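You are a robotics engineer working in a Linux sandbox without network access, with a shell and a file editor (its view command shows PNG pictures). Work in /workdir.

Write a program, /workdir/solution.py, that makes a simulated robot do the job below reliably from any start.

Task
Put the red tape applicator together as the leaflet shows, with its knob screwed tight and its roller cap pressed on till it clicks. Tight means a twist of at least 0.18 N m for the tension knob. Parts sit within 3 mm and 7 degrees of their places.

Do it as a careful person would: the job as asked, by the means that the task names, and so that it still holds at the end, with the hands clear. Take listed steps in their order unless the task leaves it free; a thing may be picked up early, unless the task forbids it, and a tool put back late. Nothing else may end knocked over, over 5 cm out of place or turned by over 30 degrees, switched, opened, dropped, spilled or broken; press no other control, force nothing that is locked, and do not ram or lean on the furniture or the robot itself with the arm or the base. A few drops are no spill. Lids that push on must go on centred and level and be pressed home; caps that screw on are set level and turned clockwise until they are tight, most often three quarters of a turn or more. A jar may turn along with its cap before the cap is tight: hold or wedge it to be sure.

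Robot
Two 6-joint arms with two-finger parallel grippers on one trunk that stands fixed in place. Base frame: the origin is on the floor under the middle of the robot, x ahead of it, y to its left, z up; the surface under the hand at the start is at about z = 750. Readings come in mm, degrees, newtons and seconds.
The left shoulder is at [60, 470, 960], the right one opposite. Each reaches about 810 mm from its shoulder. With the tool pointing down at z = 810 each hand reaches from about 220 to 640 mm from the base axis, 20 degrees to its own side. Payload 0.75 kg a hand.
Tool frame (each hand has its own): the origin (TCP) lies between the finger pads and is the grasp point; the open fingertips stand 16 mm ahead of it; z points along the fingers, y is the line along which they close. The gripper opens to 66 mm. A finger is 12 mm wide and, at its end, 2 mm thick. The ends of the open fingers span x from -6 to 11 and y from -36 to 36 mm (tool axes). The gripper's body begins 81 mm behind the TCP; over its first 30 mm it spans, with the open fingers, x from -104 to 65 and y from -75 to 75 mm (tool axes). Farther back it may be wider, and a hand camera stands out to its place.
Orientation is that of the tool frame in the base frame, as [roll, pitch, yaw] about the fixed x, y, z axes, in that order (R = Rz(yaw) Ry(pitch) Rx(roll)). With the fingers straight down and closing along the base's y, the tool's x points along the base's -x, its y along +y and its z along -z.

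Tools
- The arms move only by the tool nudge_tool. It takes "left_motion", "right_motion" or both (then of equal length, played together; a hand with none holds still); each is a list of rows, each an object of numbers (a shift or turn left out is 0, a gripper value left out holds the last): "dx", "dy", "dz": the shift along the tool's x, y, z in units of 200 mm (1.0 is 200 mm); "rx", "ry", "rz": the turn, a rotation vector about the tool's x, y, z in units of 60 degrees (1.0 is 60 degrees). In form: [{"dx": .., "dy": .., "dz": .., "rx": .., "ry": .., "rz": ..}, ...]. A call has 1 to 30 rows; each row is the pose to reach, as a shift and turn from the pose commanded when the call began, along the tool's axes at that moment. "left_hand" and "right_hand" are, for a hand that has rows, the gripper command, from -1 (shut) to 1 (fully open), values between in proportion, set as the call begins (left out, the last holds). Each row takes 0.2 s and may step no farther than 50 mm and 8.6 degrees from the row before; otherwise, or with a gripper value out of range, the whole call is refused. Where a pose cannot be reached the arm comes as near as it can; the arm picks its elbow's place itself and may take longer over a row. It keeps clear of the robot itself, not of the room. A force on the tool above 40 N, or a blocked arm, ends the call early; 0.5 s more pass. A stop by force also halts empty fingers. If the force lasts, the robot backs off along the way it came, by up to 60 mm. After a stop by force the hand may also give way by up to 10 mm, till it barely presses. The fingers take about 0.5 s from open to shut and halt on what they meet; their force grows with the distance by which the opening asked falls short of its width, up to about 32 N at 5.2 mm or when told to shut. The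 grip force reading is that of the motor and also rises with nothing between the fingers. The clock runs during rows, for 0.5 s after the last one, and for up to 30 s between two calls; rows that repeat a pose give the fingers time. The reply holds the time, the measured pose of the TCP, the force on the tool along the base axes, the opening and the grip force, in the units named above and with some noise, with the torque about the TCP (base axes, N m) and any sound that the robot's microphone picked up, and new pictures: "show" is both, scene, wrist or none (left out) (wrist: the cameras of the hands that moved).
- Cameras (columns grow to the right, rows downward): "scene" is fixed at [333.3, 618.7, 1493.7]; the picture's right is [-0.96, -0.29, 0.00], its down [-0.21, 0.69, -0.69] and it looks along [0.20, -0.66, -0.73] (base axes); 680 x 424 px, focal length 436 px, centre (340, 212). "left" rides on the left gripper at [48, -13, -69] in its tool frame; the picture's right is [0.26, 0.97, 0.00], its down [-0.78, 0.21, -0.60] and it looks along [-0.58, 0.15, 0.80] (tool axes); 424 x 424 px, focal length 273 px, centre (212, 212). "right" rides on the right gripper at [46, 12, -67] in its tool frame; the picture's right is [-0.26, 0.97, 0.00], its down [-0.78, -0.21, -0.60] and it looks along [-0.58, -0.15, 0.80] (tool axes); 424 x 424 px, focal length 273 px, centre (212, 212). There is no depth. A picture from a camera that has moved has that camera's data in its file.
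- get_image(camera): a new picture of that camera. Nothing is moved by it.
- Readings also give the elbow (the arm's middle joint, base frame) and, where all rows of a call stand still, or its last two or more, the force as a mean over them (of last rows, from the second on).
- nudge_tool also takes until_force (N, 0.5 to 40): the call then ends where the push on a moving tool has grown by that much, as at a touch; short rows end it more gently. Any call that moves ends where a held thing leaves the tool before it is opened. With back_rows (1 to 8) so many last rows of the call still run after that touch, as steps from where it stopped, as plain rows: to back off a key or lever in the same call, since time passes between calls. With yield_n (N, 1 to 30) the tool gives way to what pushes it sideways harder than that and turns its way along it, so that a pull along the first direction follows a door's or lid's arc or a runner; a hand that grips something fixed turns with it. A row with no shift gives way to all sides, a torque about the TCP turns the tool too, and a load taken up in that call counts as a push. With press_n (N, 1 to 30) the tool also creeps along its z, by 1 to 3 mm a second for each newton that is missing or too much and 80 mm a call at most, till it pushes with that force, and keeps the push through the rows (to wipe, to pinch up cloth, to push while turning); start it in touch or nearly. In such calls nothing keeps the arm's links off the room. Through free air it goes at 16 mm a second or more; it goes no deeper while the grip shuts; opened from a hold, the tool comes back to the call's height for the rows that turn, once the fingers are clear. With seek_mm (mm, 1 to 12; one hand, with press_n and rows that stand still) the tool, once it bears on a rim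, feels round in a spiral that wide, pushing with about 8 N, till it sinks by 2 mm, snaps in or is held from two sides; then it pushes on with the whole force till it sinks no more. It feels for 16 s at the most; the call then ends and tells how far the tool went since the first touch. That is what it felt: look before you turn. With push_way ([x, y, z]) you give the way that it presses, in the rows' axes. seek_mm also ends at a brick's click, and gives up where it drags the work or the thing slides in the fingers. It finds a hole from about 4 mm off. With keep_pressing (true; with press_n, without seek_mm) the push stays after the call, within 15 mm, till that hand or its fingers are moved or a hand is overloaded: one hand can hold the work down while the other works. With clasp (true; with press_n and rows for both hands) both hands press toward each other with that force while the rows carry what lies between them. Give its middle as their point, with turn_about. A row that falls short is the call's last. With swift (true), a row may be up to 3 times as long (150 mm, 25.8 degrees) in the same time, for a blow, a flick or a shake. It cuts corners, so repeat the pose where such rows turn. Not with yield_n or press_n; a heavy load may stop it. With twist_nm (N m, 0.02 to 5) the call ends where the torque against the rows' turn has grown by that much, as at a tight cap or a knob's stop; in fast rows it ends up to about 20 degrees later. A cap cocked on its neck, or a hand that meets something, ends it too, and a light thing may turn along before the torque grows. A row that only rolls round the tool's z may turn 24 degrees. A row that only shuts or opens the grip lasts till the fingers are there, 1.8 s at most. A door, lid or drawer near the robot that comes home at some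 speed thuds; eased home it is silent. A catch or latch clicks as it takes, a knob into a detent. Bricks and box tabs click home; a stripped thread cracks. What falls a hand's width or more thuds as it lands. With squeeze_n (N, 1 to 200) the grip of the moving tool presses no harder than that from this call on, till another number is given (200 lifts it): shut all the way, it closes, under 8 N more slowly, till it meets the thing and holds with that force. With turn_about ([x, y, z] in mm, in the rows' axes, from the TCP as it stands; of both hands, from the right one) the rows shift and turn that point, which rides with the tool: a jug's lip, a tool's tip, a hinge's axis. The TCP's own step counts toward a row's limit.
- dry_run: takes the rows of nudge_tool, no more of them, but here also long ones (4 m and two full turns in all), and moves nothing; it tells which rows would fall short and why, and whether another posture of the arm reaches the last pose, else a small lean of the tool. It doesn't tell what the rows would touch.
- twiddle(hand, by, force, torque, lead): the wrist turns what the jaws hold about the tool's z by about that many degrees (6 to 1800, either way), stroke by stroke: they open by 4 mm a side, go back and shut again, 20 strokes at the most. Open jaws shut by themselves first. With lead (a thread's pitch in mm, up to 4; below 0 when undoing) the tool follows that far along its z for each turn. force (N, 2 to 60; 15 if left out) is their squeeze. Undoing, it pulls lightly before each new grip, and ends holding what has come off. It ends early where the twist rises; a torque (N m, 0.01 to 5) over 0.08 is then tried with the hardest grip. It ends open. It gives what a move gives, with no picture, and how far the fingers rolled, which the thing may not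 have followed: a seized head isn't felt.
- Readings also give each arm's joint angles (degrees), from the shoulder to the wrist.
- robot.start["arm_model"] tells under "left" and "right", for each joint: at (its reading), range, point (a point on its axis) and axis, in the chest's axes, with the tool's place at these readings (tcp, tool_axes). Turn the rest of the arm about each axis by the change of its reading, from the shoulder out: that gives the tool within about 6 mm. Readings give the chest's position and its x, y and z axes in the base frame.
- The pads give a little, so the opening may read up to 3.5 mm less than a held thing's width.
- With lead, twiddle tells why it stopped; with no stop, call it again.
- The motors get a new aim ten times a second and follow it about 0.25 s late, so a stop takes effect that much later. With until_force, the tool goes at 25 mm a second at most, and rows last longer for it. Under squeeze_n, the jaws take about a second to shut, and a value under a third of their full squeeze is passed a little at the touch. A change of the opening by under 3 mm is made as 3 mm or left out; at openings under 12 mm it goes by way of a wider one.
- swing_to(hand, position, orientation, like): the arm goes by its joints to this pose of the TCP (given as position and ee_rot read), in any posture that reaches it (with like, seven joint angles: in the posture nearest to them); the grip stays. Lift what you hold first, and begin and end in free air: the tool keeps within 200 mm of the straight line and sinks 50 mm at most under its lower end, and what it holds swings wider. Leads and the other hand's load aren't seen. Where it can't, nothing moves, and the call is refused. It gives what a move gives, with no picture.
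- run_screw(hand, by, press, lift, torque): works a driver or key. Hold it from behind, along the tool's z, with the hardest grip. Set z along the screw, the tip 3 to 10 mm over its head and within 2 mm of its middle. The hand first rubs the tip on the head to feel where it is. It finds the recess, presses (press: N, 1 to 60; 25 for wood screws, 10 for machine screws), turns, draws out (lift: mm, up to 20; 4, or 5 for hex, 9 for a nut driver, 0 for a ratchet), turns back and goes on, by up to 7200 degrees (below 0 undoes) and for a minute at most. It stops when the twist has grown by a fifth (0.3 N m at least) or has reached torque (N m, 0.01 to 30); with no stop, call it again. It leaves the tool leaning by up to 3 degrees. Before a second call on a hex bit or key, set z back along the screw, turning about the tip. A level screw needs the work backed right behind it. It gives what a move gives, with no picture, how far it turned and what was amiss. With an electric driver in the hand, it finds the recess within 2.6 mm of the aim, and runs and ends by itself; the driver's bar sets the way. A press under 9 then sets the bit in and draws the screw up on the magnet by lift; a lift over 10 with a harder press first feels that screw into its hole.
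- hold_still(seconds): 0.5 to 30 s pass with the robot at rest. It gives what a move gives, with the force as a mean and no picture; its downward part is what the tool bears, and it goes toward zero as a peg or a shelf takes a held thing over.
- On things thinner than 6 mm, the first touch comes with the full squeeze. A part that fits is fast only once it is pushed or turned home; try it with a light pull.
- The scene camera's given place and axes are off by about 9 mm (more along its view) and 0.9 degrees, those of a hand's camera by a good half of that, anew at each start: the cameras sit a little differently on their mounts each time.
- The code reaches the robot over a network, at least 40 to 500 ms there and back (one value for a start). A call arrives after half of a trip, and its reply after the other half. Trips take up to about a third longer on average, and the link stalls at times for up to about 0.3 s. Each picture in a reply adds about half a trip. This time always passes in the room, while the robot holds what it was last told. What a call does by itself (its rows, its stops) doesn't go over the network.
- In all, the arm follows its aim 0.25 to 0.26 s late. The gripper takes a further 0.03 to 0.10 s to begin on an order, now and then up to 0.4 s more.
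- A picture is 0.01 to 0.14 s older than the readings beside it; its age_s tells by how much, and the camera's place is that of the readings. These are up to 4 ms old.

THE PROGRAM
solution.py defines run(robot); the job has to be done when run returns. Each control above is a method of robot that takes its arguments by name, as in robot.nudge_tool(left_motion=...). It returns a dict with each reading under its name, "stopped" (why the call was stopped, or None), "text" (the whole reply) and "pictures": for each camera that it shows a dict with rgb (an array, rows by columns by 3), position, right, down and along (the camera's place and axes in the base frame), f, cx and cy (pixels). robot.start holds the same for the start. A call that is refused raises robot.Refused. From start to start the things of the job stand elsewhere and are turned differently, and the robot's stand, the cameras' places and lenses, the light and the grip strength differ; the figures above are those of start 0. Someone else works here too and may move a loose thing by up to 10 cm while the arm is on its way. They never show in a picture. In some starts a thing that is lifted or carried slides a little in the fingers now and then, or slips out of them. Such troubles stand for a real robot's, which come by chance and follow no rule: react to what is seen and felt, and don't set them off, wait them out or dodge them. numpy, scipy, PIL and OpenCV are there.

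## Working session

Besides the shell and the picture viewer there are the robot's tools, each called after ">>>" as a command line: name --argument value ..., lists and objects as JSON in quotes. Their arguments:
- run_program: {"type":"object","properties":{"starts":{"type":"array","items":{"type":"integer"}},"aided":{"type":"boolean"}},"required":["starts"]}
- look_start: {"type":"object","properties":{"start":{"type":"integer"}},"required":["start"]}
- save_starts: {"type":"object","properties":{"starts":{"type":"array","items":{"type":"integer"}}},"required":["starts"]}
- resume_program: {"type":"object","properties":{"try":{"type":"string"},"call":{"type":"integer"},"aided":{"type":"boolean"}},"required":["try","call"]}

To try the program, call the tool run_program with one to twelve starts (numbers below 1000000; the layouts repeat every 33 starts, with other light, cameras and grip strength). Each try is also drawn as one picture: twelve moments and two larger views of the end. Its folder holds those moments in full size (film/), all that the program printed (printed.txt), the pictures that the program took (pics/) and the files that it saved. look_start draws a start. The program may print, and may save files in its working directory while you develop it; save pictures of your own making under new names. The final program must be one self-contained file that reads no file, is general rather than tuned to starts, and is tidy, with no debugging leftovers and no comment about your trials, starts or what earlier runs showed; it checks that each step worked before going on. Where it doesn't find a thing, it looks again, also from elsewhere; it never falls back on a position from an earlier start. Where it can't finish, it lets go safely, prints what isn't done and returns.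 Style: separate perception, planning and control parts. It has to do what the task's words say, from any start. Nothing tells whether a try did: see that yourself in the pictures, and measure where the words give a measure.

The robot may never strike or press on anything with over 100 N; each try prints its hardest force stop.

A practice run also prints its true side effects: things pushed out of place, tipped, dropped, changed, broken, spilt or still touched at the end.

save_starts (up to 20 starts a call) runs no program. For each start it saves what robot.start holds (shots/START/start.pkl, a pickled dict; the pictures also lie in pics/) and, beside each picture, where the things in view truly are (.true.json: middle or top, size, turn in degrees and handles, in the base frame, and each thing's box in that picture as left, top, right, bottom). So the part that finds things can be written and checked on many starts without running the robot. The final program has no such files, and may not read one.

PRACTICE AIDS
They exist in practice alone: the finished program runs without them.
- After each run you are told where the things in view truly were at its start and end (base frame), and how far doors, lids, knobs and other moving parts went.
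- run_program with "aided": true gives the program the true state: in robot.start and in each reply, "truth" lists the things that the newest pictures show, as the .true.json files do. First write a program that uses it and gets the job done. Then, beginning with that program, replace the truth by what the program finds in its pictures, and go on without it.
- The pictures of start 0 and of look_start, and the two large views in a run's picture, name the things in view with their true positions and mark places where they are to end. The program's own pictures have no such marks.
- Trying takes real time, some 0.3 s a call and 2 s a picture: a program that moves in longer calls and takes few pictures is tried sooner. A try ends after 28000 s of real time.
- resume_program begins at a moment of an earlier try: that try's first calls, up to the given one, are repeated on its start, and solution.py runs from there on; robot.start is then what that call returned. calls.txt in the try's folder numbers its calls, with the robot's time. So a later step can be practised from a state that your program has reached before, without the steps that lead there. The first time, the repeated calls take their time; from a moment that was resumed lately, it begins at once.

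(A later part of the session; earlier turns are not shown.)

>>> run_program --starts '[0,8]'

```text
start 0: the program ran to its end; ended at 121 s after 54 calls; force stops 0; side effects: none; picture: runs/008_start0/film.png
truly, at the start (base frame, mm): applicator frame middle [590.0, -32.0, 799.0], turned 76.0 degrees; brake ring middle [393.0, 70.0, 762.0], turned 36.0 degrees; tape hub middle [611.0, 203.0, 784.0], turned -32.0 degrees; parcel tape middle [393.0, 282.0, 782.0], turned 0.0 degrees; pressure collar middle [440.0, 15.0, 762.0], turned -73.0 degrees; press roller middle [423.0, -209.0, 785.0], turned -177.0 degrees; tear bar middle [563.0, -255.0, 792.0], turned -90.0 degrees; palm grip middle [610.0, -175.0, 779.0], turned -130.0 degrees; tension knob middle [485.0, 65.0, 766.0], turned 125.0 degrees; roller cap middle [567.0, -332.0, 765.0], turned 1.0 degrees; applicator board middle [505.0, -20.0, 754.0], turned -90.0 degrees; slotted holder middle [565.0, -255.0, 768.0], turned -90.0 degrees
truly, at the end (base frame, mm): applicator frame middle [590.0, -32.0, 799.0], turned 76.0 degrees; brake ring middle [393.0, 70.0, 762.0], turned 36.0 degrees; tape hub middle [611.0, 203.0, 784.0], turned -32.0 degrees; parcel tape middle [393.0, 282.0, 782.0], turned 0.0 degrees; pressure collar middle [440.0, 15.0, 762.0], turned -73.0 degrees; press roller middle [423.0, -209.0, 785.0], turned -177.0 degrees; tear bar middle [563.0, -255.0, 792.0], turned -90.0 degrees; palm grip middle [610.0, -175.0, 779.0], turned -130.0 degrees; tension knob middle [485.0, 65.0, 766.0], turned 125.0 degrees; roller cap middle [567.0, -332.0, 765.0], turned 1.0 degrees; applicator board middle [505.0, -20.0, 754.0], turned -90.0 degrees; slotted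 holder middle [565.0, -255.0, 768.0], turned -90.0 degrees
truly, parts that move: flat cup carton first short base flap turns from 90 (shut) to 0 (open) degrees: 0.1 at the start, 0.1 to 0.1 on the way, 0.1 at the end; flat tea carton first short base flap turns from 90 (shut) to 0 (open) degrees: 0.1 at the start, 0.1 to 0.1 on the way, 0.1 at the end; flat cup carton second long base flap turns from 90 (shut) to 0 (open) degrees: 0 at the start, 0 to 0 on the way, 0 at the end; flat biscuit carton first short base flap turns from 90 (shut) to 0 (open) degrees: 0.1 at the start, 0.1 to 0.1 on the way, 0.1 at the end

start 8: the program ran to its end; ended at 101 s after 54 calls; force stops 0; side effects: none; picture: runs/008_start8/film.png
truly, at the start (base frame, mm): applicator frame middle [617.0, -57.0, 799.0], turned 61.0 degrees; brake ring middle [450.0, 44.0, 762.0], turned -47.0 degrees; tape hub middle [459.0, -49.0, 784.0], turned 113.0 degrees; parcel tape middle [419.0, 192.0, 782.0], turned -127.0 degrees; pressure collar middle [544.0, 197.0, 762.0], turned -37.0 degrees; press roller middle [615.0, -381.0, 785.0], turned 128.0 degrees; tear bar middle [563.0, -305.0, 792.0], turned -90.0 degrees; palm grip middle [459.0, -235.0, 779.0], turned -102.0 degrees; tension knob middle [377.0, 83.0, 766.0], turned -69.0 degrees; roller cap middle [531.0, -234.0, 765.0], turned 80.0 degrees; slotted holder middle [565.0, -305.0, 768.0], turned -90.0 degrees; applicator board middle [505.0, -70.0, 754.0], turned -90.0 degrees
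truly, at the end (base frame, mm): applicator frame middle [617.0, -57.0, 799.0], turned 61.0 degrees; brake ring middle [450.0, 44.0, 762.0], turned -47.0 degrees; tape hub middle [459.0, -49.0, 784.0], turned 113.0 degrees; parcel tape middle [419.0, 192.0, 782.0], turned -127.0 degrees; pressure collar middle [544.0, 197.0, 762.0], turned -37.0 degrees; press roller middle [615.0, -381.0, 785.0], turned 128.0 degrees; tear bar middle [563.0, -305.0, 792.0], turned -90.0 degrees; palm grip middle [459.0, -235.0, 779.0], turned -102.0 degrees; tension knob middle [377.0, 83.0, 766.0], turned -69.0 degrees; roller cap middle [531.0, -234.0, 765.0], turned 80.0 degrees; applicator board middle [505.0, -70.0, 754.0], turned -90.0 degrees; slotted holder middle [565.0, -305.0, 768.0], turned -90.0 degrees
truly, parts that move: flat cup carton first short base flap turns from 90 (shut) to 0 (open) degrees: 0.1 at the start, 0.1 to 0.1 on the way, 0.1 at the end; flat tea carton first short base flap turns from 90 (shut) to 0 (open) degrees: 0.1 at the start, 0.1 to 0.1 on the way, 0.1 at the end; flat biscuit carton first short base flap turns from 90 (shut) to 0 (open) degrees: 0.1 at the start, 0.1 to 0.1 on the way, 0.1 at the end; flat cup carton second long base flap turns from 90 (shut) to 0 (open) degrees: 0 at the start, 0 to 0 on the way, 0 at the end
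```

```bash
cd /workdir; ls; ls dev runs; cat dev/kin.py dev/ex.py; cat solution.py; cat runs/008_start0/out.txt | head -40
```

```text
dev
pics
runs
shots
solution.py
start0
v
dev:
__pycache__
ba0.py
ba_f.py
ba_frame.py
ex.py
frame_ba.pkl
fric.py
kerr.py
kin.py
mont.py
mounts.pkl
stats.py
vis.py
zoom.py

runs:
003_start2
004_start0
005_start3
006_start12
006_start3
007_start13
007_start24
007_start3
008_start0
008_start8
import numpy as np
from scipy.spatial.transform import Rotation as Rot
J=[0,1,3,4,5,6]
def rot(v):
    v=np.asarray(v,float); a=np.linalg.norm(v)
    if a<1e-12: return np.eye(3)
    x,y,z=v/a; K=np.array([[0,-z,y],[z,0,-x],[-y,x,0]])
    return np.eye(3)+np.sin(a)*K+(1-np.cos(a))*K@K
def logr(R): return Rot.from_matrix(R).as_rotvec()
def T_(R=None,p=None):
    T=np.eye(4)
    if R is not None: T[:3,:3]=R
    if p is not None: T[:3,3]=p
    return T
def inv(T): return T_(T[:3,:3].T,-T[:3,:3].T@T[:3,3])
def tool(r,h): return T_(Rot.from_euler('xyz',r[h+'_ee_rot'],degrees=True).as_matrix(),r[h+'_position'])
def camT(p):
    R=np.array([p['right'],p['down'],p['along']]).T; u,_,v=np.linalg.svd(R)
    return T_(u@v,p['position'])
class Kin:
    def __init__(s,start,h):
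        m=start['arm_model'][h]; c=np.array(start['chest position'])
        s.q0=np.radians(m['at'])[J]; s.pt=np.array(m['point'])[J]+c; s.ax=np.array(m['axis'])[J]; s.ax/=np.linalg.norm(s.ax,axis=1)[:,None]
        s.lim=np.radians(m['range'])[J]; u,_,v=np.linalg.svd(np.array(m['tool_axes']).T); s.T0=T_(u@v,np.array(m['tcp'])+c)
    def fk(s,q,jac=False):
        R=np.eye(3); t=np.zeros(3); A=[];P=[]
        for a,p,d in zip(s.ax,s.pt,q-s.q0):
            A.append(R@a); P.append(R@p+t); r=rot(a*d); t=t+R@(p-r@p); R=R@r
        T=T_(R,t)@s.T0
        if not jac: return T
        A=np.array(A);P=np.array(P)
        return T,np.vstack([np.cross(A,T[:3,3]-P).T,A.T])
    def ik(s,G,q):
        q=np.array(q,float); W=np.array([1,1,1,200,200,200.])
        for _ in range(40):
            T,Jm=s.fk(q,True); e=np.r_[G[:3,3]-T[:3,3],logr(G[:3,:3]@T[:3,:3].T)]*W
            if np.linalg.norm(e)<.005: break
            Jm=Jm*W[:,None]; d=np.linalg.solve(Jm.T@Jm+4*np.eye(6),Jm.T@e); q=np.clip(q+d/max(1,abs(d).max()/.3),s.lim[:,0],s.lim[:,1])
        return q,np.linalg.norm(e)
import numpy as np, os, pickle, sys
from kin import *
np.set_printoptions(precision=2,suppress=True,linewidth=170)
def row(A,B):
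    D=inv(A)@B
    return dict(zip(('dx','dy','dz','rx','ry','rz'),map(float,np.r_[D[:3,3]/200,np.degrees(logr(D[:3,:3]))/60])))
def lerp(A,B,step=30,deg=7):
    rv=logr(A[:3,:3].T@B[:3,:3]); d=B[:3,3]-A[:3,3]
    n=int(max(1,np.ceil(np.linalg.norm(d)/step),np.ceil(np.degrees(np.linalg.norm(rv))/deg)))
    return [T_(A[:3,:3]@rot(rv*i/n),A[:3,3]+d*i/n) for i in range(1,n+1)]
class B:
    def __init__(s,r):
        s.r=r; s.last=r.start; s.log=[r.start]; s.k={h:Kin(r.start,h) for h in ('left','right')}
        s.cmd={h:T_(down(),np.array(r.start[h+'_position'])+[0,0,8]) for h in s.k}
    def pose(s,h): return tool(s.last,h)
    def q(s,h): return s.k[h].ik(s.pose(h),np.radians(s.last[h+'_joint angles'])[J])[0]
    def send(s,paths,**k):
        s.last=s.r.nudge_tool(**{h+'_motion':[row(s.cmd[h],T) for T in P] for h,P in paths.items()},**k)
        for h,P in paths.items(): s.cmd[h]=P[-1]
        s.last['cmd']=dict(s.cmd); s.log.append(s.last); return s.last
    def goto(s,h,p,R,show='none',step=30,hold=2,**k):
        G=T_(R,p); q,e=s.k[h].ik(G,s.q(h))
        if e>1: print('unreachable',p,e); return
        P=lerp(s.cmd[h],G,step)+[G]*hold
        while len(P)>30: s.send({h:P[:25]},**k); P=P[25:]
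        s.send({h:P},show=show,**k); M=s.pose(h)
        print(len(s.log)-1,h,'t',s.last['t'],'err',M[:3,3]-p,np.degrees(logr(M[:3,:3]@R.T)),s.last['stopped'],s.last[h+'_wrist_force'])
        return s.last
    def save(s): pickle.dump(s.log,open('log.pkl','wb'))
def down(yaw=0,pitch=0,roll=0):
    return Rot.from_euler('z',yaw,degrees=True).as_matrix()@Rot.from_euler('yx',[-pitch,roll],degrees=True).as_matrix()@np.diag([-1.,1,-1])
import sys; sys.path.insert(0,'/workdir/dev')
from ex import *
def run(robot):
    sys.stdout=open('out.txt','w')
    b=B(robot); D=[]
    for pos,yaw,pi in (([300,330,900],0,0),([330,200,900],30,0),([420,180,890],-30,0),([500,200,880],0,0),([520,200,930],0,20),([380,150,1000],60,0),([250,200,890],0,0),([440,300,990],0,-10)):
        for h,sg in (('left',1),('right',-1)):
            T=T_(down(yaw*sg,pi),np.array(pos)*[1,sg,1.])
            r=robot.swing_to(hand=h,position=T[:3,3].tolist(),orientation=Rot.from_matrix(T[:3,:3]).as_euler('xyz',degrees=True).tolist()); b.last=r; b.cmd[h]=T
            print(h,pos,r[h+'_position'],r[h+'_ee_rot'],r['t'])
        q={h:b.k[h].ik(b.cmd[h],b.q(h))[0] for h in b.k}
        for sg in ([1,-1,1,1,1,1],[-1,1,-1,-1,-1,-1],[1,1,1,1,-1,1],[-1,-1,-1,-1,1,-1]):
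            st=np.radians(2.4)*np.array(sg)
            b.send({h:[b.k[h].fk(q[h]+st*f) for f in (.3,.55,.75,.9,1,1)] for h in q})
            for h in q:
                q[h]=q[h]+st; D.append((h,b.q(h),np.degrees(q[h]-b.q(h)),sg))
    pickle.dump(D,open('fr.pkl','wb'))
    b.goto('right',[330,-130,950],down(0))
    b.goto('left',[330,130,900],down(-90,25),show='wrist')
    b.goto('right',[330,-130,950],down(90)); b.goto('left',[330,130,900],down(-90,25),show='wrist')
    b.goto('right',[330,-130,950],down(-80)); b.goto('left',[330,130,900],down(-90,25),show='wrist')
    b.save()
left [300, 330, 900] [298.0, 329.3, 895.1] [179.4, -1.0, 179.8] 2.0
right [300, 330, 900] [298.3, -329.1, 895.5] [-179.4, -0.8, -179.8] 4.1
left [330, 200, 900] [326.3, 204.2, 894.1] [178.7, -0.4, -150.2] 14.5
right [330, 200, 900] [327.0, -205.6, 894.0] [-178.8, -0.4, 150.0] 16.2
left [420, 180, 890] [414.6, 181.7, 882.0] [179.9, -1.1, 150.1] 27.1
right [420, 180, 890] [414.1, -181.9, 882.4] [-179.7, -1.4, -150.3] 29.1
left [500, 200, 880] [495.4, 203.6, 870.4] [179.5, -1.0, 179.9] 39.3
right [500, 200, 880] [494.9, -203.5, 870.8] [-179.3, -1.1, -179.5] 40.8
left [520, 200, 930] [517.9, 201.8, 910.6] [178.8, 17.8, 179.6] 50.9
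right [520, 200, 930] [518.6, -202.4, 911.1] [-178.8, 17.9, -179.8] 52.4
left [380, 150, 1000] [379.3, 152.5, 981.2] [177.5, 0.8, -120.2] 63.1
right [380, 150, 1000] [380.1, -153.3, 981.3] [-177.7, 0.9, 120.2] 65.2
left [250, 200, 890] [249.4, 202.2, 882.7] [178.8, -0.8, -179.5] 75.9
right [250, 200, 890] [249.9, -202.3, 882.6] [-178.9, -0.7, 179.3] 77.9
left [440, 300, 990] [437.0, 301.4, 982.3] [179.2, -11.0, -179.5] 88.6
right [440, 300, 990] [436.6, -301.2, 982.6] [-179.4, -10.8, 179.9] 90.5
33 right t 102.0 err [ 0.7 -4.5 -8.2] [-0.6  0.8  0.3] None [-1.5, -3.9, 0.8]
34 left t 106.2 err [-0.2  1.6 -3.5] [0.5  0.55 0.25] None [0.6, -0.6, 4.4]
35 right t 110.3 err [-0.5 -4.3 -8.6] [-1.    0.7  -0.41] None [0.4, 0.0, -0.2]
36 left t 111.9 err [-0.9  1.8 -4.5] [0.6  0.64 0.21] None [-0.3, 1.9, 2.3]
37 right t 118.5 err [-0.8 -3.5 -8.1] [-1.06  0.83  0.09] None [-3.3, -5.0, -1.0]
38 left t 120.1 err [-1.4  2.  -5.4] [0.6  0.73 0.17] None [-0.4, 2.1, 1.5]
```

```bash
cd /workdir; cat dev/vis.py; cat dev/mont.py dev/zoom.py; cat dev/stats.py | head -30; ls runs/008_start0/pics
```

```text
import numpy as np, cv2
from kin import *
def prism(poly,z0,z1):
    P=np.array(poly,float); d=np.roll(P,-1,0)-P
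    if np.sum(P[:,0]*d[:,1]-P[:,1]*d[:,0])<0: P=P[::-1]; d=np.roll(P,-1,0)-P
    n=np.c_[d[:,1],-d[:,0]]/np.linalg.norm(d,axis=1)[:,None]
    return np.vstack([np.c_[n,np.zeros(len(P)),(n*P).sum(1)],[0,0,1,z1],[0,0,-1,-z0]])
def rect(x0,x1,y0,y1): return [(x0,y0),(x1,y0),(x1,y1),(x0,y1)]
def ngon(r,n=24,c=(0,0),ph=0): 
    a=ph+np.arange(n)*2*np.pi/n; return np.c_[c[0]+r*np.cos(a),c[1]+r*np.sin(a)]
def loop(P): return [(P[i-1],P[i]) for i in range(len(P))]
def atz(poly,z): return [(x,y,z) for x,y in poly]
def posts(poly,z0,z1): return [((x,y,z0),(x,y,z1)) for x,y in poly]
def blocked(eye,X,solids,shrink=.15,far=1.):
    out=np.zeros(len(X),bool); D=X-eye
    for S in solids:
        num=S[:,3]-shrink-S[:,:3]@eye; den=D@S[:,:3].T; den=np.where(abs(den)<1e-9,1e-9,den); t=num/den
        out|=np.where(den<0,t,0).max(1)<np.minimum(np.where(den>0,t,np.inf).min(1),far)
    return out
def proj(C,f=273.2): return C[...,:2]/C[...,2:]*f+212
def profiles(img,uv,n,R,step=.5):
    s=np.arange(-R,R+1e-6,step); t=np.c_[-n[:,1],n[:,0]]; out=0
    for k in (-1,0,1):
        P=(uv[:,None]+s[None,:,None]*n[:,None]+k*t[:,None]-.5).astype(np.float32)
        out=out+cv2.remap(img,P[...,0],P[...,1],cv2.INTER_LINEAR,borderMode=cv2.BORDER_REPLICATE)
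    return s,out/3
def peak(s,g,w):
    pk=np.zeros_like(g,bool); pk[:,1:-1]=(g[:,1:-1]>=g[:,:-2])&(g[:,1:-1]>g[:,2:])
    sc=np.where(pk,g*w,0); i=sc.argmax(1).clip(1,len(s)-2); r=np.arange(len(g)); a,b,c=g[r,i-1],g[r,i],g[r,i+1]
    return s[i]+(s[1]-s[0])*np.clip(.5*(a-c)/np.minimum(a-2*b+c,-1e-9),-1,1),np.where(sc.max(1)>0,b,0)
def search(img,uv,n,R,pol=None):
    s,P=profiles(img,uv,n,R+1.5); G=P[:,3:]-P[:,:-3]; s=(s[3:]+s[:-3])/2
    g=np.linalg.norm(G,axis=2) if G.ndim==3 else (G*pol[:,None] if pol is not None else abs(G))
    return peak(s,g,np.exp(-.5*(s/R)**2))
MOUNT={'left':T_(rot(np.radians([-31.18,-24.0,72.42])),[47.9,-12.6,-69.7]),'right':T_(rot(np.radians([-25.69,-33.39,100.8])),[47.9,12.6,-69.5])}
def app(T,X): return np.asarray(X)@T[:3,:3].T+T[:3,3]
def finger_mask(M,w,grow=4):
    m=np.zeros((424,424),np.uint8)
    for s in (-1,1):
        P=np.array([(8.86+.204*t,w/2+2.16+.429*t,16-t) for t in (0,50)]+[(8.86+.204*t,w/2+.1*t,16-t) for t in (0,50)]+[(-.89-.361*t,w/2+.1*t,16-t) for t in (0,75)]+[(-.89,w/2+2,16)])*[1,s,1]
        cv2.fillConvexPoly(m,cv2.convexHull(proj(app(inv(M),P)).round().astype(np.int32)),1)
    return cv2.dilate(m,np.ones((2*grow+1,)*2,np.uint8))>0
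def redness(im):
    R,G,B=im.transpose(2,0,1); return (np.minimum(R-G,R-2*G+B)/(R+15)).astype(np.float32)
def sample_edges(E,Tco,sp=3):
    E=np.asarray(E,float); U=proj(app(Tco,E)); n=np.clip(np.linalg.norm(U[:,1]-U[:,0],axis=1)/sp,1,150).round().astype(int)
    i=np.repeat(np.arange(len(E)),n); f=(np.arange(len(i))-np.repeat(np.cumsum(n)-n,n)+.5)/n[i]
    return i,f
import sys, cv2, numpy as np
def mont(ims, cols, scale=1, labels=None):
    h=max(i.shape[0] for i in ims); w=max(i.shape[1] for i in ims)
    rows=(len(ims)+cols-1)//cols
    out=np.zeros((rows*h,cols*w,3),np.uint8)
    for k,i in enumerate(ims):
        i=i.copy()
        if labels: cv2.putText(i,str(labels[k]),(4,14),0,0.45,(0,255,255),1)
        out[k//cols*h:k//cols*h+i.shape[0],k%cols*w:k%cols*w+i.shape[1]]=i
    if scale!=1: out=cv2.resize(out,None,fx=scale,fy=scale,interpolation=cv2.INTER_CUBIC if scale>1 else cv2.INTER_AREA)
    return out
if __name__=='__main__':
    out=sys.argv[1]; cols=int(sys.argv[2]); sc=float(sys.argv[3])
    fs=sys.argv[4:]
    cv2.imwrite(out,mont([cv2.imread(f) for f in fs],cols,sc,['/'.join(f.split('/')[-3::2]) for f in fs]))
import sys, cv2, numpy as np
def zoom(im,x0,y0,x1,y1,s,gain=1.0,grid=20):
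    c=im[y0:y1,x0:x1]
    c=(255*np.clip(c/255.*gain,0,1)**0.8).astype(np.uint8)
    c=cv2.resize(c,None,fx=s,fy=s,interpolation=cv2.INTER_CUBIC)
    if grid:
      for x in range((x0+grid-1)//grid*grid,x1,grid):
        X=int((x-x0)*s); cv2.putText(c,str(x),(X+1,10),0,0.35,(0,255,255),1)
        for y in range((y0+grid-1)//grid*grid,y1,grid):
            Y=int((y-y0)*s); cv2.circle(c,(X,Y),1,(0,255,255),-1)
      for y in range((y0+grid-1)//grid*grid,y1,grid):
        cv2.putText(c,str(y),(0,int((y-y0)*s)+4),0,0.35,(0,255,255),1)
    return c
if __name__=='__main__':
    a=sys.argv
    cv2.imwrite(a[1],zoom(cv2.imread(a[2]),*map(int,a[3:8]),float(a[8]) if len(a)>8 else 1.5))
import json,pickle,numpy as np,glob
def truth(s):
    T={}
    for c in ('left','right','scene'):
        for t in json.load(open(f'shots/{s}/pics/000_{c}.true.json'))['things']: T[t['name']]=t
    return T
if __name__=='__main__':
  names=['applicator board','applicator frame','brake ring','tape hub','parcel tape','pressure collar','tension knob','press roller','roller cap','tear bar','palm grip','slotted holder']
  for s in range(40):
    T=truth(s); d=pickle.load(open(f'shots/{s}/start.pkl','rb'))
    print(s,' '.join('%s(%s)'%(n.split()[-1][:4],'%d,%d,%d'%(*T[n]['centre'][:2],T[n]['yaw']) if n in T else '-') for n in names), 'z',T['applicator board']['foot_top_z'],[n for n in T if n not in names])
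  for n in names:
    print(n,set((tuple(truth(s)[n]['size']),truth(s)[n]['tilt']) for s in range(40) if n in truth(s)))
  for s in range(40):
    d=pickle.load(open(f'shots/{s}/start.pkl','rb'));p=d['pictures']
    print(s,d['left_position'],d['right_position'],d['left_ee_rot'],p['scene']['position'],p['scene']['f'],p['scene']['rgb'].shape,p['left']['f'],p['right']['f'],p['left']['rgb'].shape)
000_left.json
000_left.png
000_right.json
000_right.png
000_scene.json
000_scene.png
066_left.json
066_left.png
069_left.json
069_left.png
073_left.json
073_left.png
```

```bash
cd /workdir; python dev/mont.py v/a.png 3 1 runs/008_start0/pics/0{66,69,73}_left.png; cat dev/ba_frame.py; cat dev/ba_f.py; cat dev/kerr.py
```

```text
import sys; sys.path.insert(0,'/workdir/dev')
from vis import *; import pickle
from mont import mont
np.set_printoptions(precision=2,suppress=True,linewidth=170)
G0={'p0x': 73, 'p0y': 1, 'p1x': 5, 'p1y': -39, 'p2x': -25, 'p2y': -51, 'p3x': -57, 'p3y': -41, 'p4x': -79, 'p4y': 1, 'p5x': -85.0, 'p5y': 51, 'p6x': 85.0, 'p6y': 51, 'p7x': 85.2, 'p7y': 35, 't': 3.0, 'sx': -25, 'sy': -11, 'sz': 83, 'sr': 3.14, 'sR': 3.76, 'px': 58, 'py': 11, 'pz': 66, 'pr': 2.1, 'pR': 2.84, 'kx0': 57, 'kx1': 84.4, 'ky0': 36.4, 'ky1': 47.2, 'kz': 20, 'lx0': 60.3, 'lx1': 81.2, 'ly0': 39.9, 'ly1': 43.8, 'wx1': 42.2, 'wy': 48.6, 'wo': 51., 'wz': 62, 'n1': 15.2, 'n0': -57.2, 'nz': 56, 'wx0': -81}
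names=list(G0)
def side(c,r,z0,z1,eye):
    d=eye[:2]-c; L=np.linalg.norm(d); a=np.arctan2(d[1],d[0]); b=np.arccos(min(1,r/L))
    return [((c[0]+r*np.cos(a+s*b),c[1]+r*np.sin(a+s*b),z0),(c[0]+r*np.cos(a+s*b),c[1]+r*np.sin(a+s*b),z1)) for s in (-1,1)]
class O: pass
def model(v,eye):
    g=O(); g.__dict__.update(zip(names,v))
    plate=[(getattr(g,f'p{i}x'),getattr(g,f'p{i}y')) for i in range(8)]
    sock=rect(g.kx0,g.kx1,g.ky0,g.ky1); prof=[(g.wx0,g.t),(g.wx0,g.wz),(g.n0,g.wz),(g.n0,g.nz),(g.n1,g.nz),(g.n1,g.wz),(g.wx1,g.wz),(g.wx1,g.t)]
    E=loop(atz(plate,g.t))+loop(atz(plate,0))+loop(atz(sock,g.kz))+posts(sock,g.t,g.kz)+loop(atz(rect(g.lx0,g.lx1,g.ly0,g.ly1),g.kz))
    for y in (g.wy,g.wo): E+=loop([(x,y,z) for x,z in prof])[1:]
    E+=[((x,g.wy,z),(x,g.wo,z)) for x,z in prof[1:-1]]
    nred=len(E)
    E+=loop(atz(ngon(g.sr,12,(g.sx,g.sy)),g.sz))+loop(atz(ngon(g.pr,12,(g.px,g.py)),g.pz))+side((g.sx,g.sy),g.sR,20,g.sz-2,eye)+side((g.px,g.py),g.pR,20,g.pz-2,eye)
    red=[prism(cv2.convexHull(np.float32(plate))[:,0],0,g.t),prism(sock,0,g.kz),prism(rect(g.wx0,g.wx1,g.wy,g.wo),0,g.nz),prism(rect(g.wx0,g.n0,g.wy,g.wo),0,g.wz),prism(rect(g.n1,g.wx1,g.wy,g.wo),0,g.wz)]
    pins=[prism(ngon(g.sR-.1,12,(g.sx,g.sy)),0,g.sz-1),prism(ngon(g.pR-.1,12,(g.px,g.py)),0,g.pz-1)]
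    return np.array(E,float),nred,red,pins
def measure(v,V,R):
    T=V['T']; eye=inv(T)[:3,3]; E,nred,red,pins=model(v,eye); i,f=sample_edges(E,T); X=E[i,0]+f[:,None]*(E[i,1]-E[i,0])
    C=app(T,X); U=proj(C); t=proj(app(T,X+.001*(E[i,1]-E[i,0])))-U; t/=np.linalg.norm(t,axis=1)[:,None]; n=np.c_[-t[:,1],t[:,0]]
    ok=(U>4).all(1)&(U<420).all(1)&~blocked(eye,X,red+pins); ok[ok]&=~V['mask'][U[ok,1].astype(int),U[ok,0].astype(int)]
    i,f,X,C,U,n=[a[ok] for a in (i,f,X,C,U,n)]
    hit=[blocked(eye,app(inv(T),np.c_[(U+s*.7*n-212)/273.2,np.ones(len(U))]*1000),red,0) for s in (-1,1)]
    pol=(hit[1]*1.-hit[0])*(i<nred); sil=pol!=0
    if R>2.5:
        o,g=search(V['red'],U,n,R,pol); ok=sil&(g>.04)
    else:
        o,g=search(V['im'],U,n,R); ok=g>6
        o2,g2=search(V['chroma'],U,n,R,pol); o=np.where(sil,o2,o); ok=np.where(sil,g2>4,ok)&((i<8)|(i>=16)|(R>2))
    return [a[ok] for a in (i,f,C,U,n,o,sil)]
def jpose(C,n,f=273.2):
    a=np.c_[n*f/C[:,2:],-(n*C[:,:2]).sum(1)*f/C[:,2]**2]; return np.c_[a,np.cross(C,a)]
def views():
    mts=pickle.load(open('/workdir/dev/mounts.pkl','rb')); Vs=[]
    for k,st in enumerate((3,24,13)):
        L=pickle.load(open(f'/workdir/runs/007_start{st}/log.pkl','rb')); t=[t for t in L[0]['truth'] if t['name']=='applicator frame'][0]
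        F=T_(rot([0,0,np.radians(t['yaw'])]),[*t['centre'][:2],758])
        for j,h in enumerate(MOUNT):
            x=mts[2*k+j]; M=MOUNT[h]@T_(rot(x[3:]),x[:3])
            for r in [r for r in L[1:] if h in r['pictures']][:18]:
                im=cv2.GaussianBlur(r['pictures'][h]['rgb'].astype(np.float32),(0,0),.5); Rr,Gg,Bb=im.transpose(2,0,1)
                Vs.append(dict(st=st,h=h,M=M,F=F,r={a:b for a,b in r.items() if a not in('pictures','truth','text')},im=im,red=redness(cv2.GaussianBlur(im,(0,0),1)),chroma=np.minimum(Rr-Gg,Rr-2*Gg+Bb),mask=finger_mask(M,r[h+'_gripper_width']),T=inv(tool(r,h)@M)@F))
    return Vs
if __name__=='__main__':
    Vs=views(); v=np.array(list(G0.values()),float); N=len(v)
    for V in Vs:
        for R in (30,25,20,15,10,6,4,3):
            i,f,C,U,n,o,sil=measure(v,V,R); Jm=jpose(C,n); W=1/(1+(o/(R*.4))**2); P=np.r_[[1/5**2]*3,[1/.05**2]*3]*R
            d=np.linalg.solve(Jm.T@(Jm*W[:,None])+np.diag(P),Jm.T@(W*o)); V['T']=T_(rot(d[3:]),d[:3])@V['T']
    for it,R in enumerate([2.5,2,2,1.5,1.5,1.2,1.2,1.2,1.2]):
        H=np.zeros((N+6*len(Vs),)*2); b=np.zeros(len(H)); allr=[]
        for k,V in enumerate(Vs):
            i,f,C,U,n,o,sil=measure(v,V,R); eye=inv(V['T'])[:3,3]; Jm=np.zeros((len(U),N+6)); Jm[:,N:]=jpose(C,n)
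            for j in range(N):
                e=np.zeros(N); e[j]=1e-3; E=model(v+e,eye)[0]; Jm[:,j]=((proj(app(V['T'],E[i,0]+f[:,None]*(E[i,1]-E[i,0])))-U)*n).sum(1)/1e-3
            W=1/(1+(o/(R*.25))**2); idx=np.r_[0:N,N+6*k:N+6*k+6]; H[np.ix_(idx,idx)]+=Jm.T@(Jm*W[:,None]); b[idx]+=Jm.T@(W*o); allr+=list(o); V['q']=(len(o),np.median(abs(o)))
            H[idx[N:],idx[N:]]+=np.r_[[.01]*3,[100]*3]
        H[range(N),range(N)]+=1
        for cs,val in (({'p6x':1},85),({'p5x':1},-85),({'wo':1,'p2y':1},0),({'sz':1},83),({'p6y':1,'p5y':-1},0),({'p6y':1,'wo':-1},0)):
            a=np.zeros(len(H)); 
            for kk,c in cs.items(): a[names.index(kk)]=c
            H+=1e5*np.outer(a,a); b+=1e5*a*(val-a[:N]@v)
        d=np.linalg.solve(H,b); v=v+d[:N]
        for k,V in enumerate(Vs): e=d[N+6*k:N+6*k+6]; V['T']=T_(rot(e[3:]),e[:3])@V['T']
        print(R,len(allr),np.median(np.abs(allr)))
    print({k:round(float(x),2) for k,x in zip(names,v)}); print(np.sort([V['q'][1] for V in Vs])[-10:])
    pickle.dump((v,[{k:V[k] for k in ('st','h','M','F','r','T','q')} for V in Vs]),open('dev/frame_ba.pkl','wb'))
    ims=[]
    for V in Vs[::19]:
        i,f,C,U,n,o,sil=measure(v,V,1.5); x0,y0=np.clip(U.mean(0)-[110,90],0,[204,244]).astype(int); im=cv2.resize(np.clip(V['im'][y0:y0+180,x0:x0+220,::-1]*1.4,0,255).astype(np.uint8),None,fx=3,fy=3,interpolation=cv2.INTER_CUBIC)
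        for u,oo in zip((U-[x0,y0])*3,o): cv2.circle(im,(int(u[0]),int(u[1])),1,(0,255,0) if abs(oo)<.5 else (255,255,0),-1)
        ims.append(im)
    cv2.imwrite('v/a.png',mont(ims,3))
import sys; sys.path.insert(0,'/workdir/dev')
from vis import *; import pickle
from scipy.optimize import least_squares
from mont import mont
np.set_printoptions(precision=2,suppress=True,linewidth=170)
MOUNT={'left':T_(rot(np.radians([-31.18,-24.0,72.42])),[47.9,-12.6,-69.7]),'right':T_(rot(np.radians([-25.69,-33.39,100.8])),[47.9,12.6,-69.5])}
# params: xa, xb, zb, t0, ox, oy, lx, gap
def pts(g,w):
    xa,xb,zb,t0,ox,oy,lx,gap,ly=g; X=[];D=[]
    for s in (-1,1):
        y=w/2+gap
        for a,d,ts in (((xa,y+t0,16),(ox,oy,-1),np.linspace(2,26,25)),((xb,y,zb),(lx,ly,-1),np.linspace(2,45,30)),((xa,y,16),(xb-xa,0,zb-16),np.linspace(.15,.85,12))):
            for t in ts: X.append((np.array(a)+t*np.array(d))*[1,s,1]); D.append(np.array(d)*[1,s,1])
    return np.array(X),np.array(D)
if __name__=='__main__':
  g=np.array([7.791, -2.787, 16.282, 0.295, 0.251, 0.275, -0.17, 0.5,0.02])
  sets=[]
  for st in (3,24,13):
    L=pickle.load(open(f'runs/007_start{st}/log.pkl','rb'))
    for h in MOUNT:
        v=[(r[h+'_gripper_width'],r['pictures'][h]['rgb']) for r in L[1:] if h in r['pictures']]
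        sets.append([h,[v[i] for i in (4,9,18,19,20,23)],np.zeros(6)])
  for st in range(40):
    d=pickle.load(open(f'shots/{st}/start.pkl','rb'))
    for h in MOUNT: sets.append([h,[(d[h+'_gripper_width'],d['pictures'][h]['rgb'])],np.zeros(6)])
  def UV(g,h,x,w):
    M=MOUNT[h]@T_(rot(x[3:]),x[:3]); X,D=pts(g,w); return proj((X-M[:3,3])@M[:3,:3]),proj((X+D*.01-M[:3,3])@M[:3,:3])
  grid=np.array(np.meshgrid(np.arange(-10,10.1,1),np.arange(-10,10.1,1),np.arange(-16,16.1,2))).reshape(3,-1).T
  for S in sets:
    h,views,x=S; w,im=views[0]; im=cv2.GaussianBlur(im.astype(np.float32),(0,0),1.5); lum=np.log(im.max(2)+12)
    U,U2=UV(g,h,x,w); t=U2-U; t/=np.linalg.norm(t,axis=1)[:,None]; n=np.c_[-t[:,1],t[:,0]]*(np.tile(np.r_[np.ones(25),-np.ones(42)],2)*np.repeat([1,-1],67))[:,None]
    X=(pts(g,w)[0]-MOUNT[h][:3,3])@MOUNT[h][:3,:3]; U=proj(X[None]-grid[:,None])
    f=lambda P: cv2.remap(lum,P[...,0].astype(np.float32),P[...,1].astype(np.float32),cv2.INTER_LINEAR,borderMode=cv2.BORDER_REPLICATE)
    sc=np.clip(f(U+4*n)-f(U-4*n),-.3,.5).sum(1); S[2]=np.r_[grid[sc.argmax()],0,0,0]
  for it,R in enumerate([6,4,4,3,3,3,3,2,2,2,2,2,2,2]):
    H=np.zeros((9+6*len(sets),)*2); b=np.zeros(len(H)); allr=[]
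    for k,(h,views,x) in enumerate(sets):
      idx=np.r_[0:9,9+6*k:15+6*k]
      for w,im in views:
        im=cv2.GaussianBlur(im.astype(np.float32),(0,0),.6); lum=im.sum(2)/3
        U,U2=UV(g,h,x,w); t=U2-U; t/=np.linalg.norm(t,axis=1)[:,None]; n=np.c_[-t[:,1],t[:,0]]
        sg=np.tile(np.r_[np.ones(25),-np.ones(42)],2)*np.repeat([1,-1],67); n*=sg[:,None]
        o,gr=search(np.log(lum+12) if R>3 else lum,U,n,R,np.ones(len(U))); ok=(gr>(.15 if R>3 else 6))&(U>3).all(1)&(U<421).all(1)
        Jm=np.zeros((len(U),15))
        for j in range(15):
            e=np.zeros(15); e[j]=1e-4; Jm[:,j]=((UV(g+e[:9],h,x+e[9:],w)[0]-U)*n).sum(1)/1e-4
        W=ok/(1+(o/(R*.25))**2)/.3**2/4; H[np.ix_(idx,idx)]+=Jm.T@(Jm*W[:,None]); b[idx]+=Jm.T@(W*o); allr+=list(o[ok])
      P=1/np.r_[3,3,4,[np.radians(.4)]*3]**2; H[idx[9:],idx[9:]]+=P; b[idx[9:]]-=P*x
    H[range(9),range(9)]+=1e9 if it<2 else 1e-2
    d=np.linalg.solve(H,b); g=g+d[:9]
    for k,S in enumerate(sets): S[2]=S[2]+d[9+6*k:15+6*k]
    print(R,len(allr),np.median(np.abs(allr)),g)
  Xs=np.array([S[2] for S in sets]); Xs[:,3:]*=57.3; print(Xs[:6]); print(Xs[::2].mean(0),Xs[::2].std(0),Xs[1::2].mean(0),Xs[1::2].std(0)); print([Xs[6+2*s+i] for s in (3,24,13) for i in (0,1)]); print(np.round(g,3).tolist())
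  pickle.dump([S[2] for S in sets],open('dev/mounts.pkl','wb'))
  ims=[]
  for h,views,x in sets[6:6+24]:
    w,im=views[0]; im=im[:,:,::-1].copy()
    for u in UV(g,h,x,w)[0]: cv2.circle(im,(int(u[0]),int(u[1])),0,(0,255,0),-1)
    ims.append(im)
  cv2.imwrite('v/a.png',mont(ims,6,.75))
import sys; sys.path.insert(0,'/workdir/dev')
from vis import *; import pickle
from scipy.optimize import least_squares
np.set_printoptions(precision=2,suppress=True,linewidth=190)
v,Vs=pickle.load(open('dev/frame_ba.pkl','rb'))
def ex(x): return T_(rot(np.radians(x[3:6])),x[:3])
for st in (3,24,13):
  L0=pickle.load(open(f'runs/007_start{st}/log.pkl','rb'))[0]
  for h in MOUNT:
    k=Kin(L0,h); W=[V for V in Vs if V['st']==st and V['h']==h and V['q'][1]<.27]
    D=[]
    for V in W:
        Tr=tool(V['r'],h); q=k.ik(Tr,np.radians(V['r'][h+'_joint angles'])[J])[0]; qc=k.ik(V['r']['cmd'][h],q)[0]
        Jm=k.fk(q,True)[1]; tau=Jm.T@np.r_[np.array(V['r'][h+'_mean force'])/1000,V['r'][h+'_torque']]
        D.append((q,qc-q,Jm[2]/500,tau,V['F']@inv(V['T'])@inv(V['M']),V['F']))
    def res(x,use,raw=False):
        x=x*use; r=[]
        for q,e,gr,tau,Tt,F in D:
            T=F@ex(x[12:18])@inv(F)@k.fk(q+np.radians(x[:6]+x[18:24]*gr+x[24:30]*tau))@ex(x[6:12])
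            r+=[np.r_[T[:3,3]-Tt[:3,3],np.degrees(logr(T[:3,:3]@Tt[:3,:3].T))]]
        r=np.array(r)
        return r if raw else np.r_[(r*[1,1,1,4,4,4]).ravel(),x*np.r_[[.1]*6,[.05]*3,[.1]*3,[.1]*3,[.5]*3,[.3]*12]]
    print(st,h,len(D))
    for name,use in (('q+frame2d',np.r_[[1]*6,[0]*6,1,1,0,0,0,1,[0]*12]),('+tool',np.r_[[1]*9,[0]*3,1,1,0,0,0,1,[0]*12]),('+all',np.r_[[1]*18,[0]*12]),('+tool,grav,tau',np.r_[[1]*9,[0]*3,1,1,0,0,0,1,[1]*12]),('everything',np.ones(30))):
        s=least_squares(res,np.zeros(30),args=(use,),loss='soft_l1',f_scale=.5); r=res(s.x,use,True)
        print('  ',name,np.median(abs(r),0)*1.48,s.x[use>0] if name in('+tool','+tool,grav,tau') else '')
```

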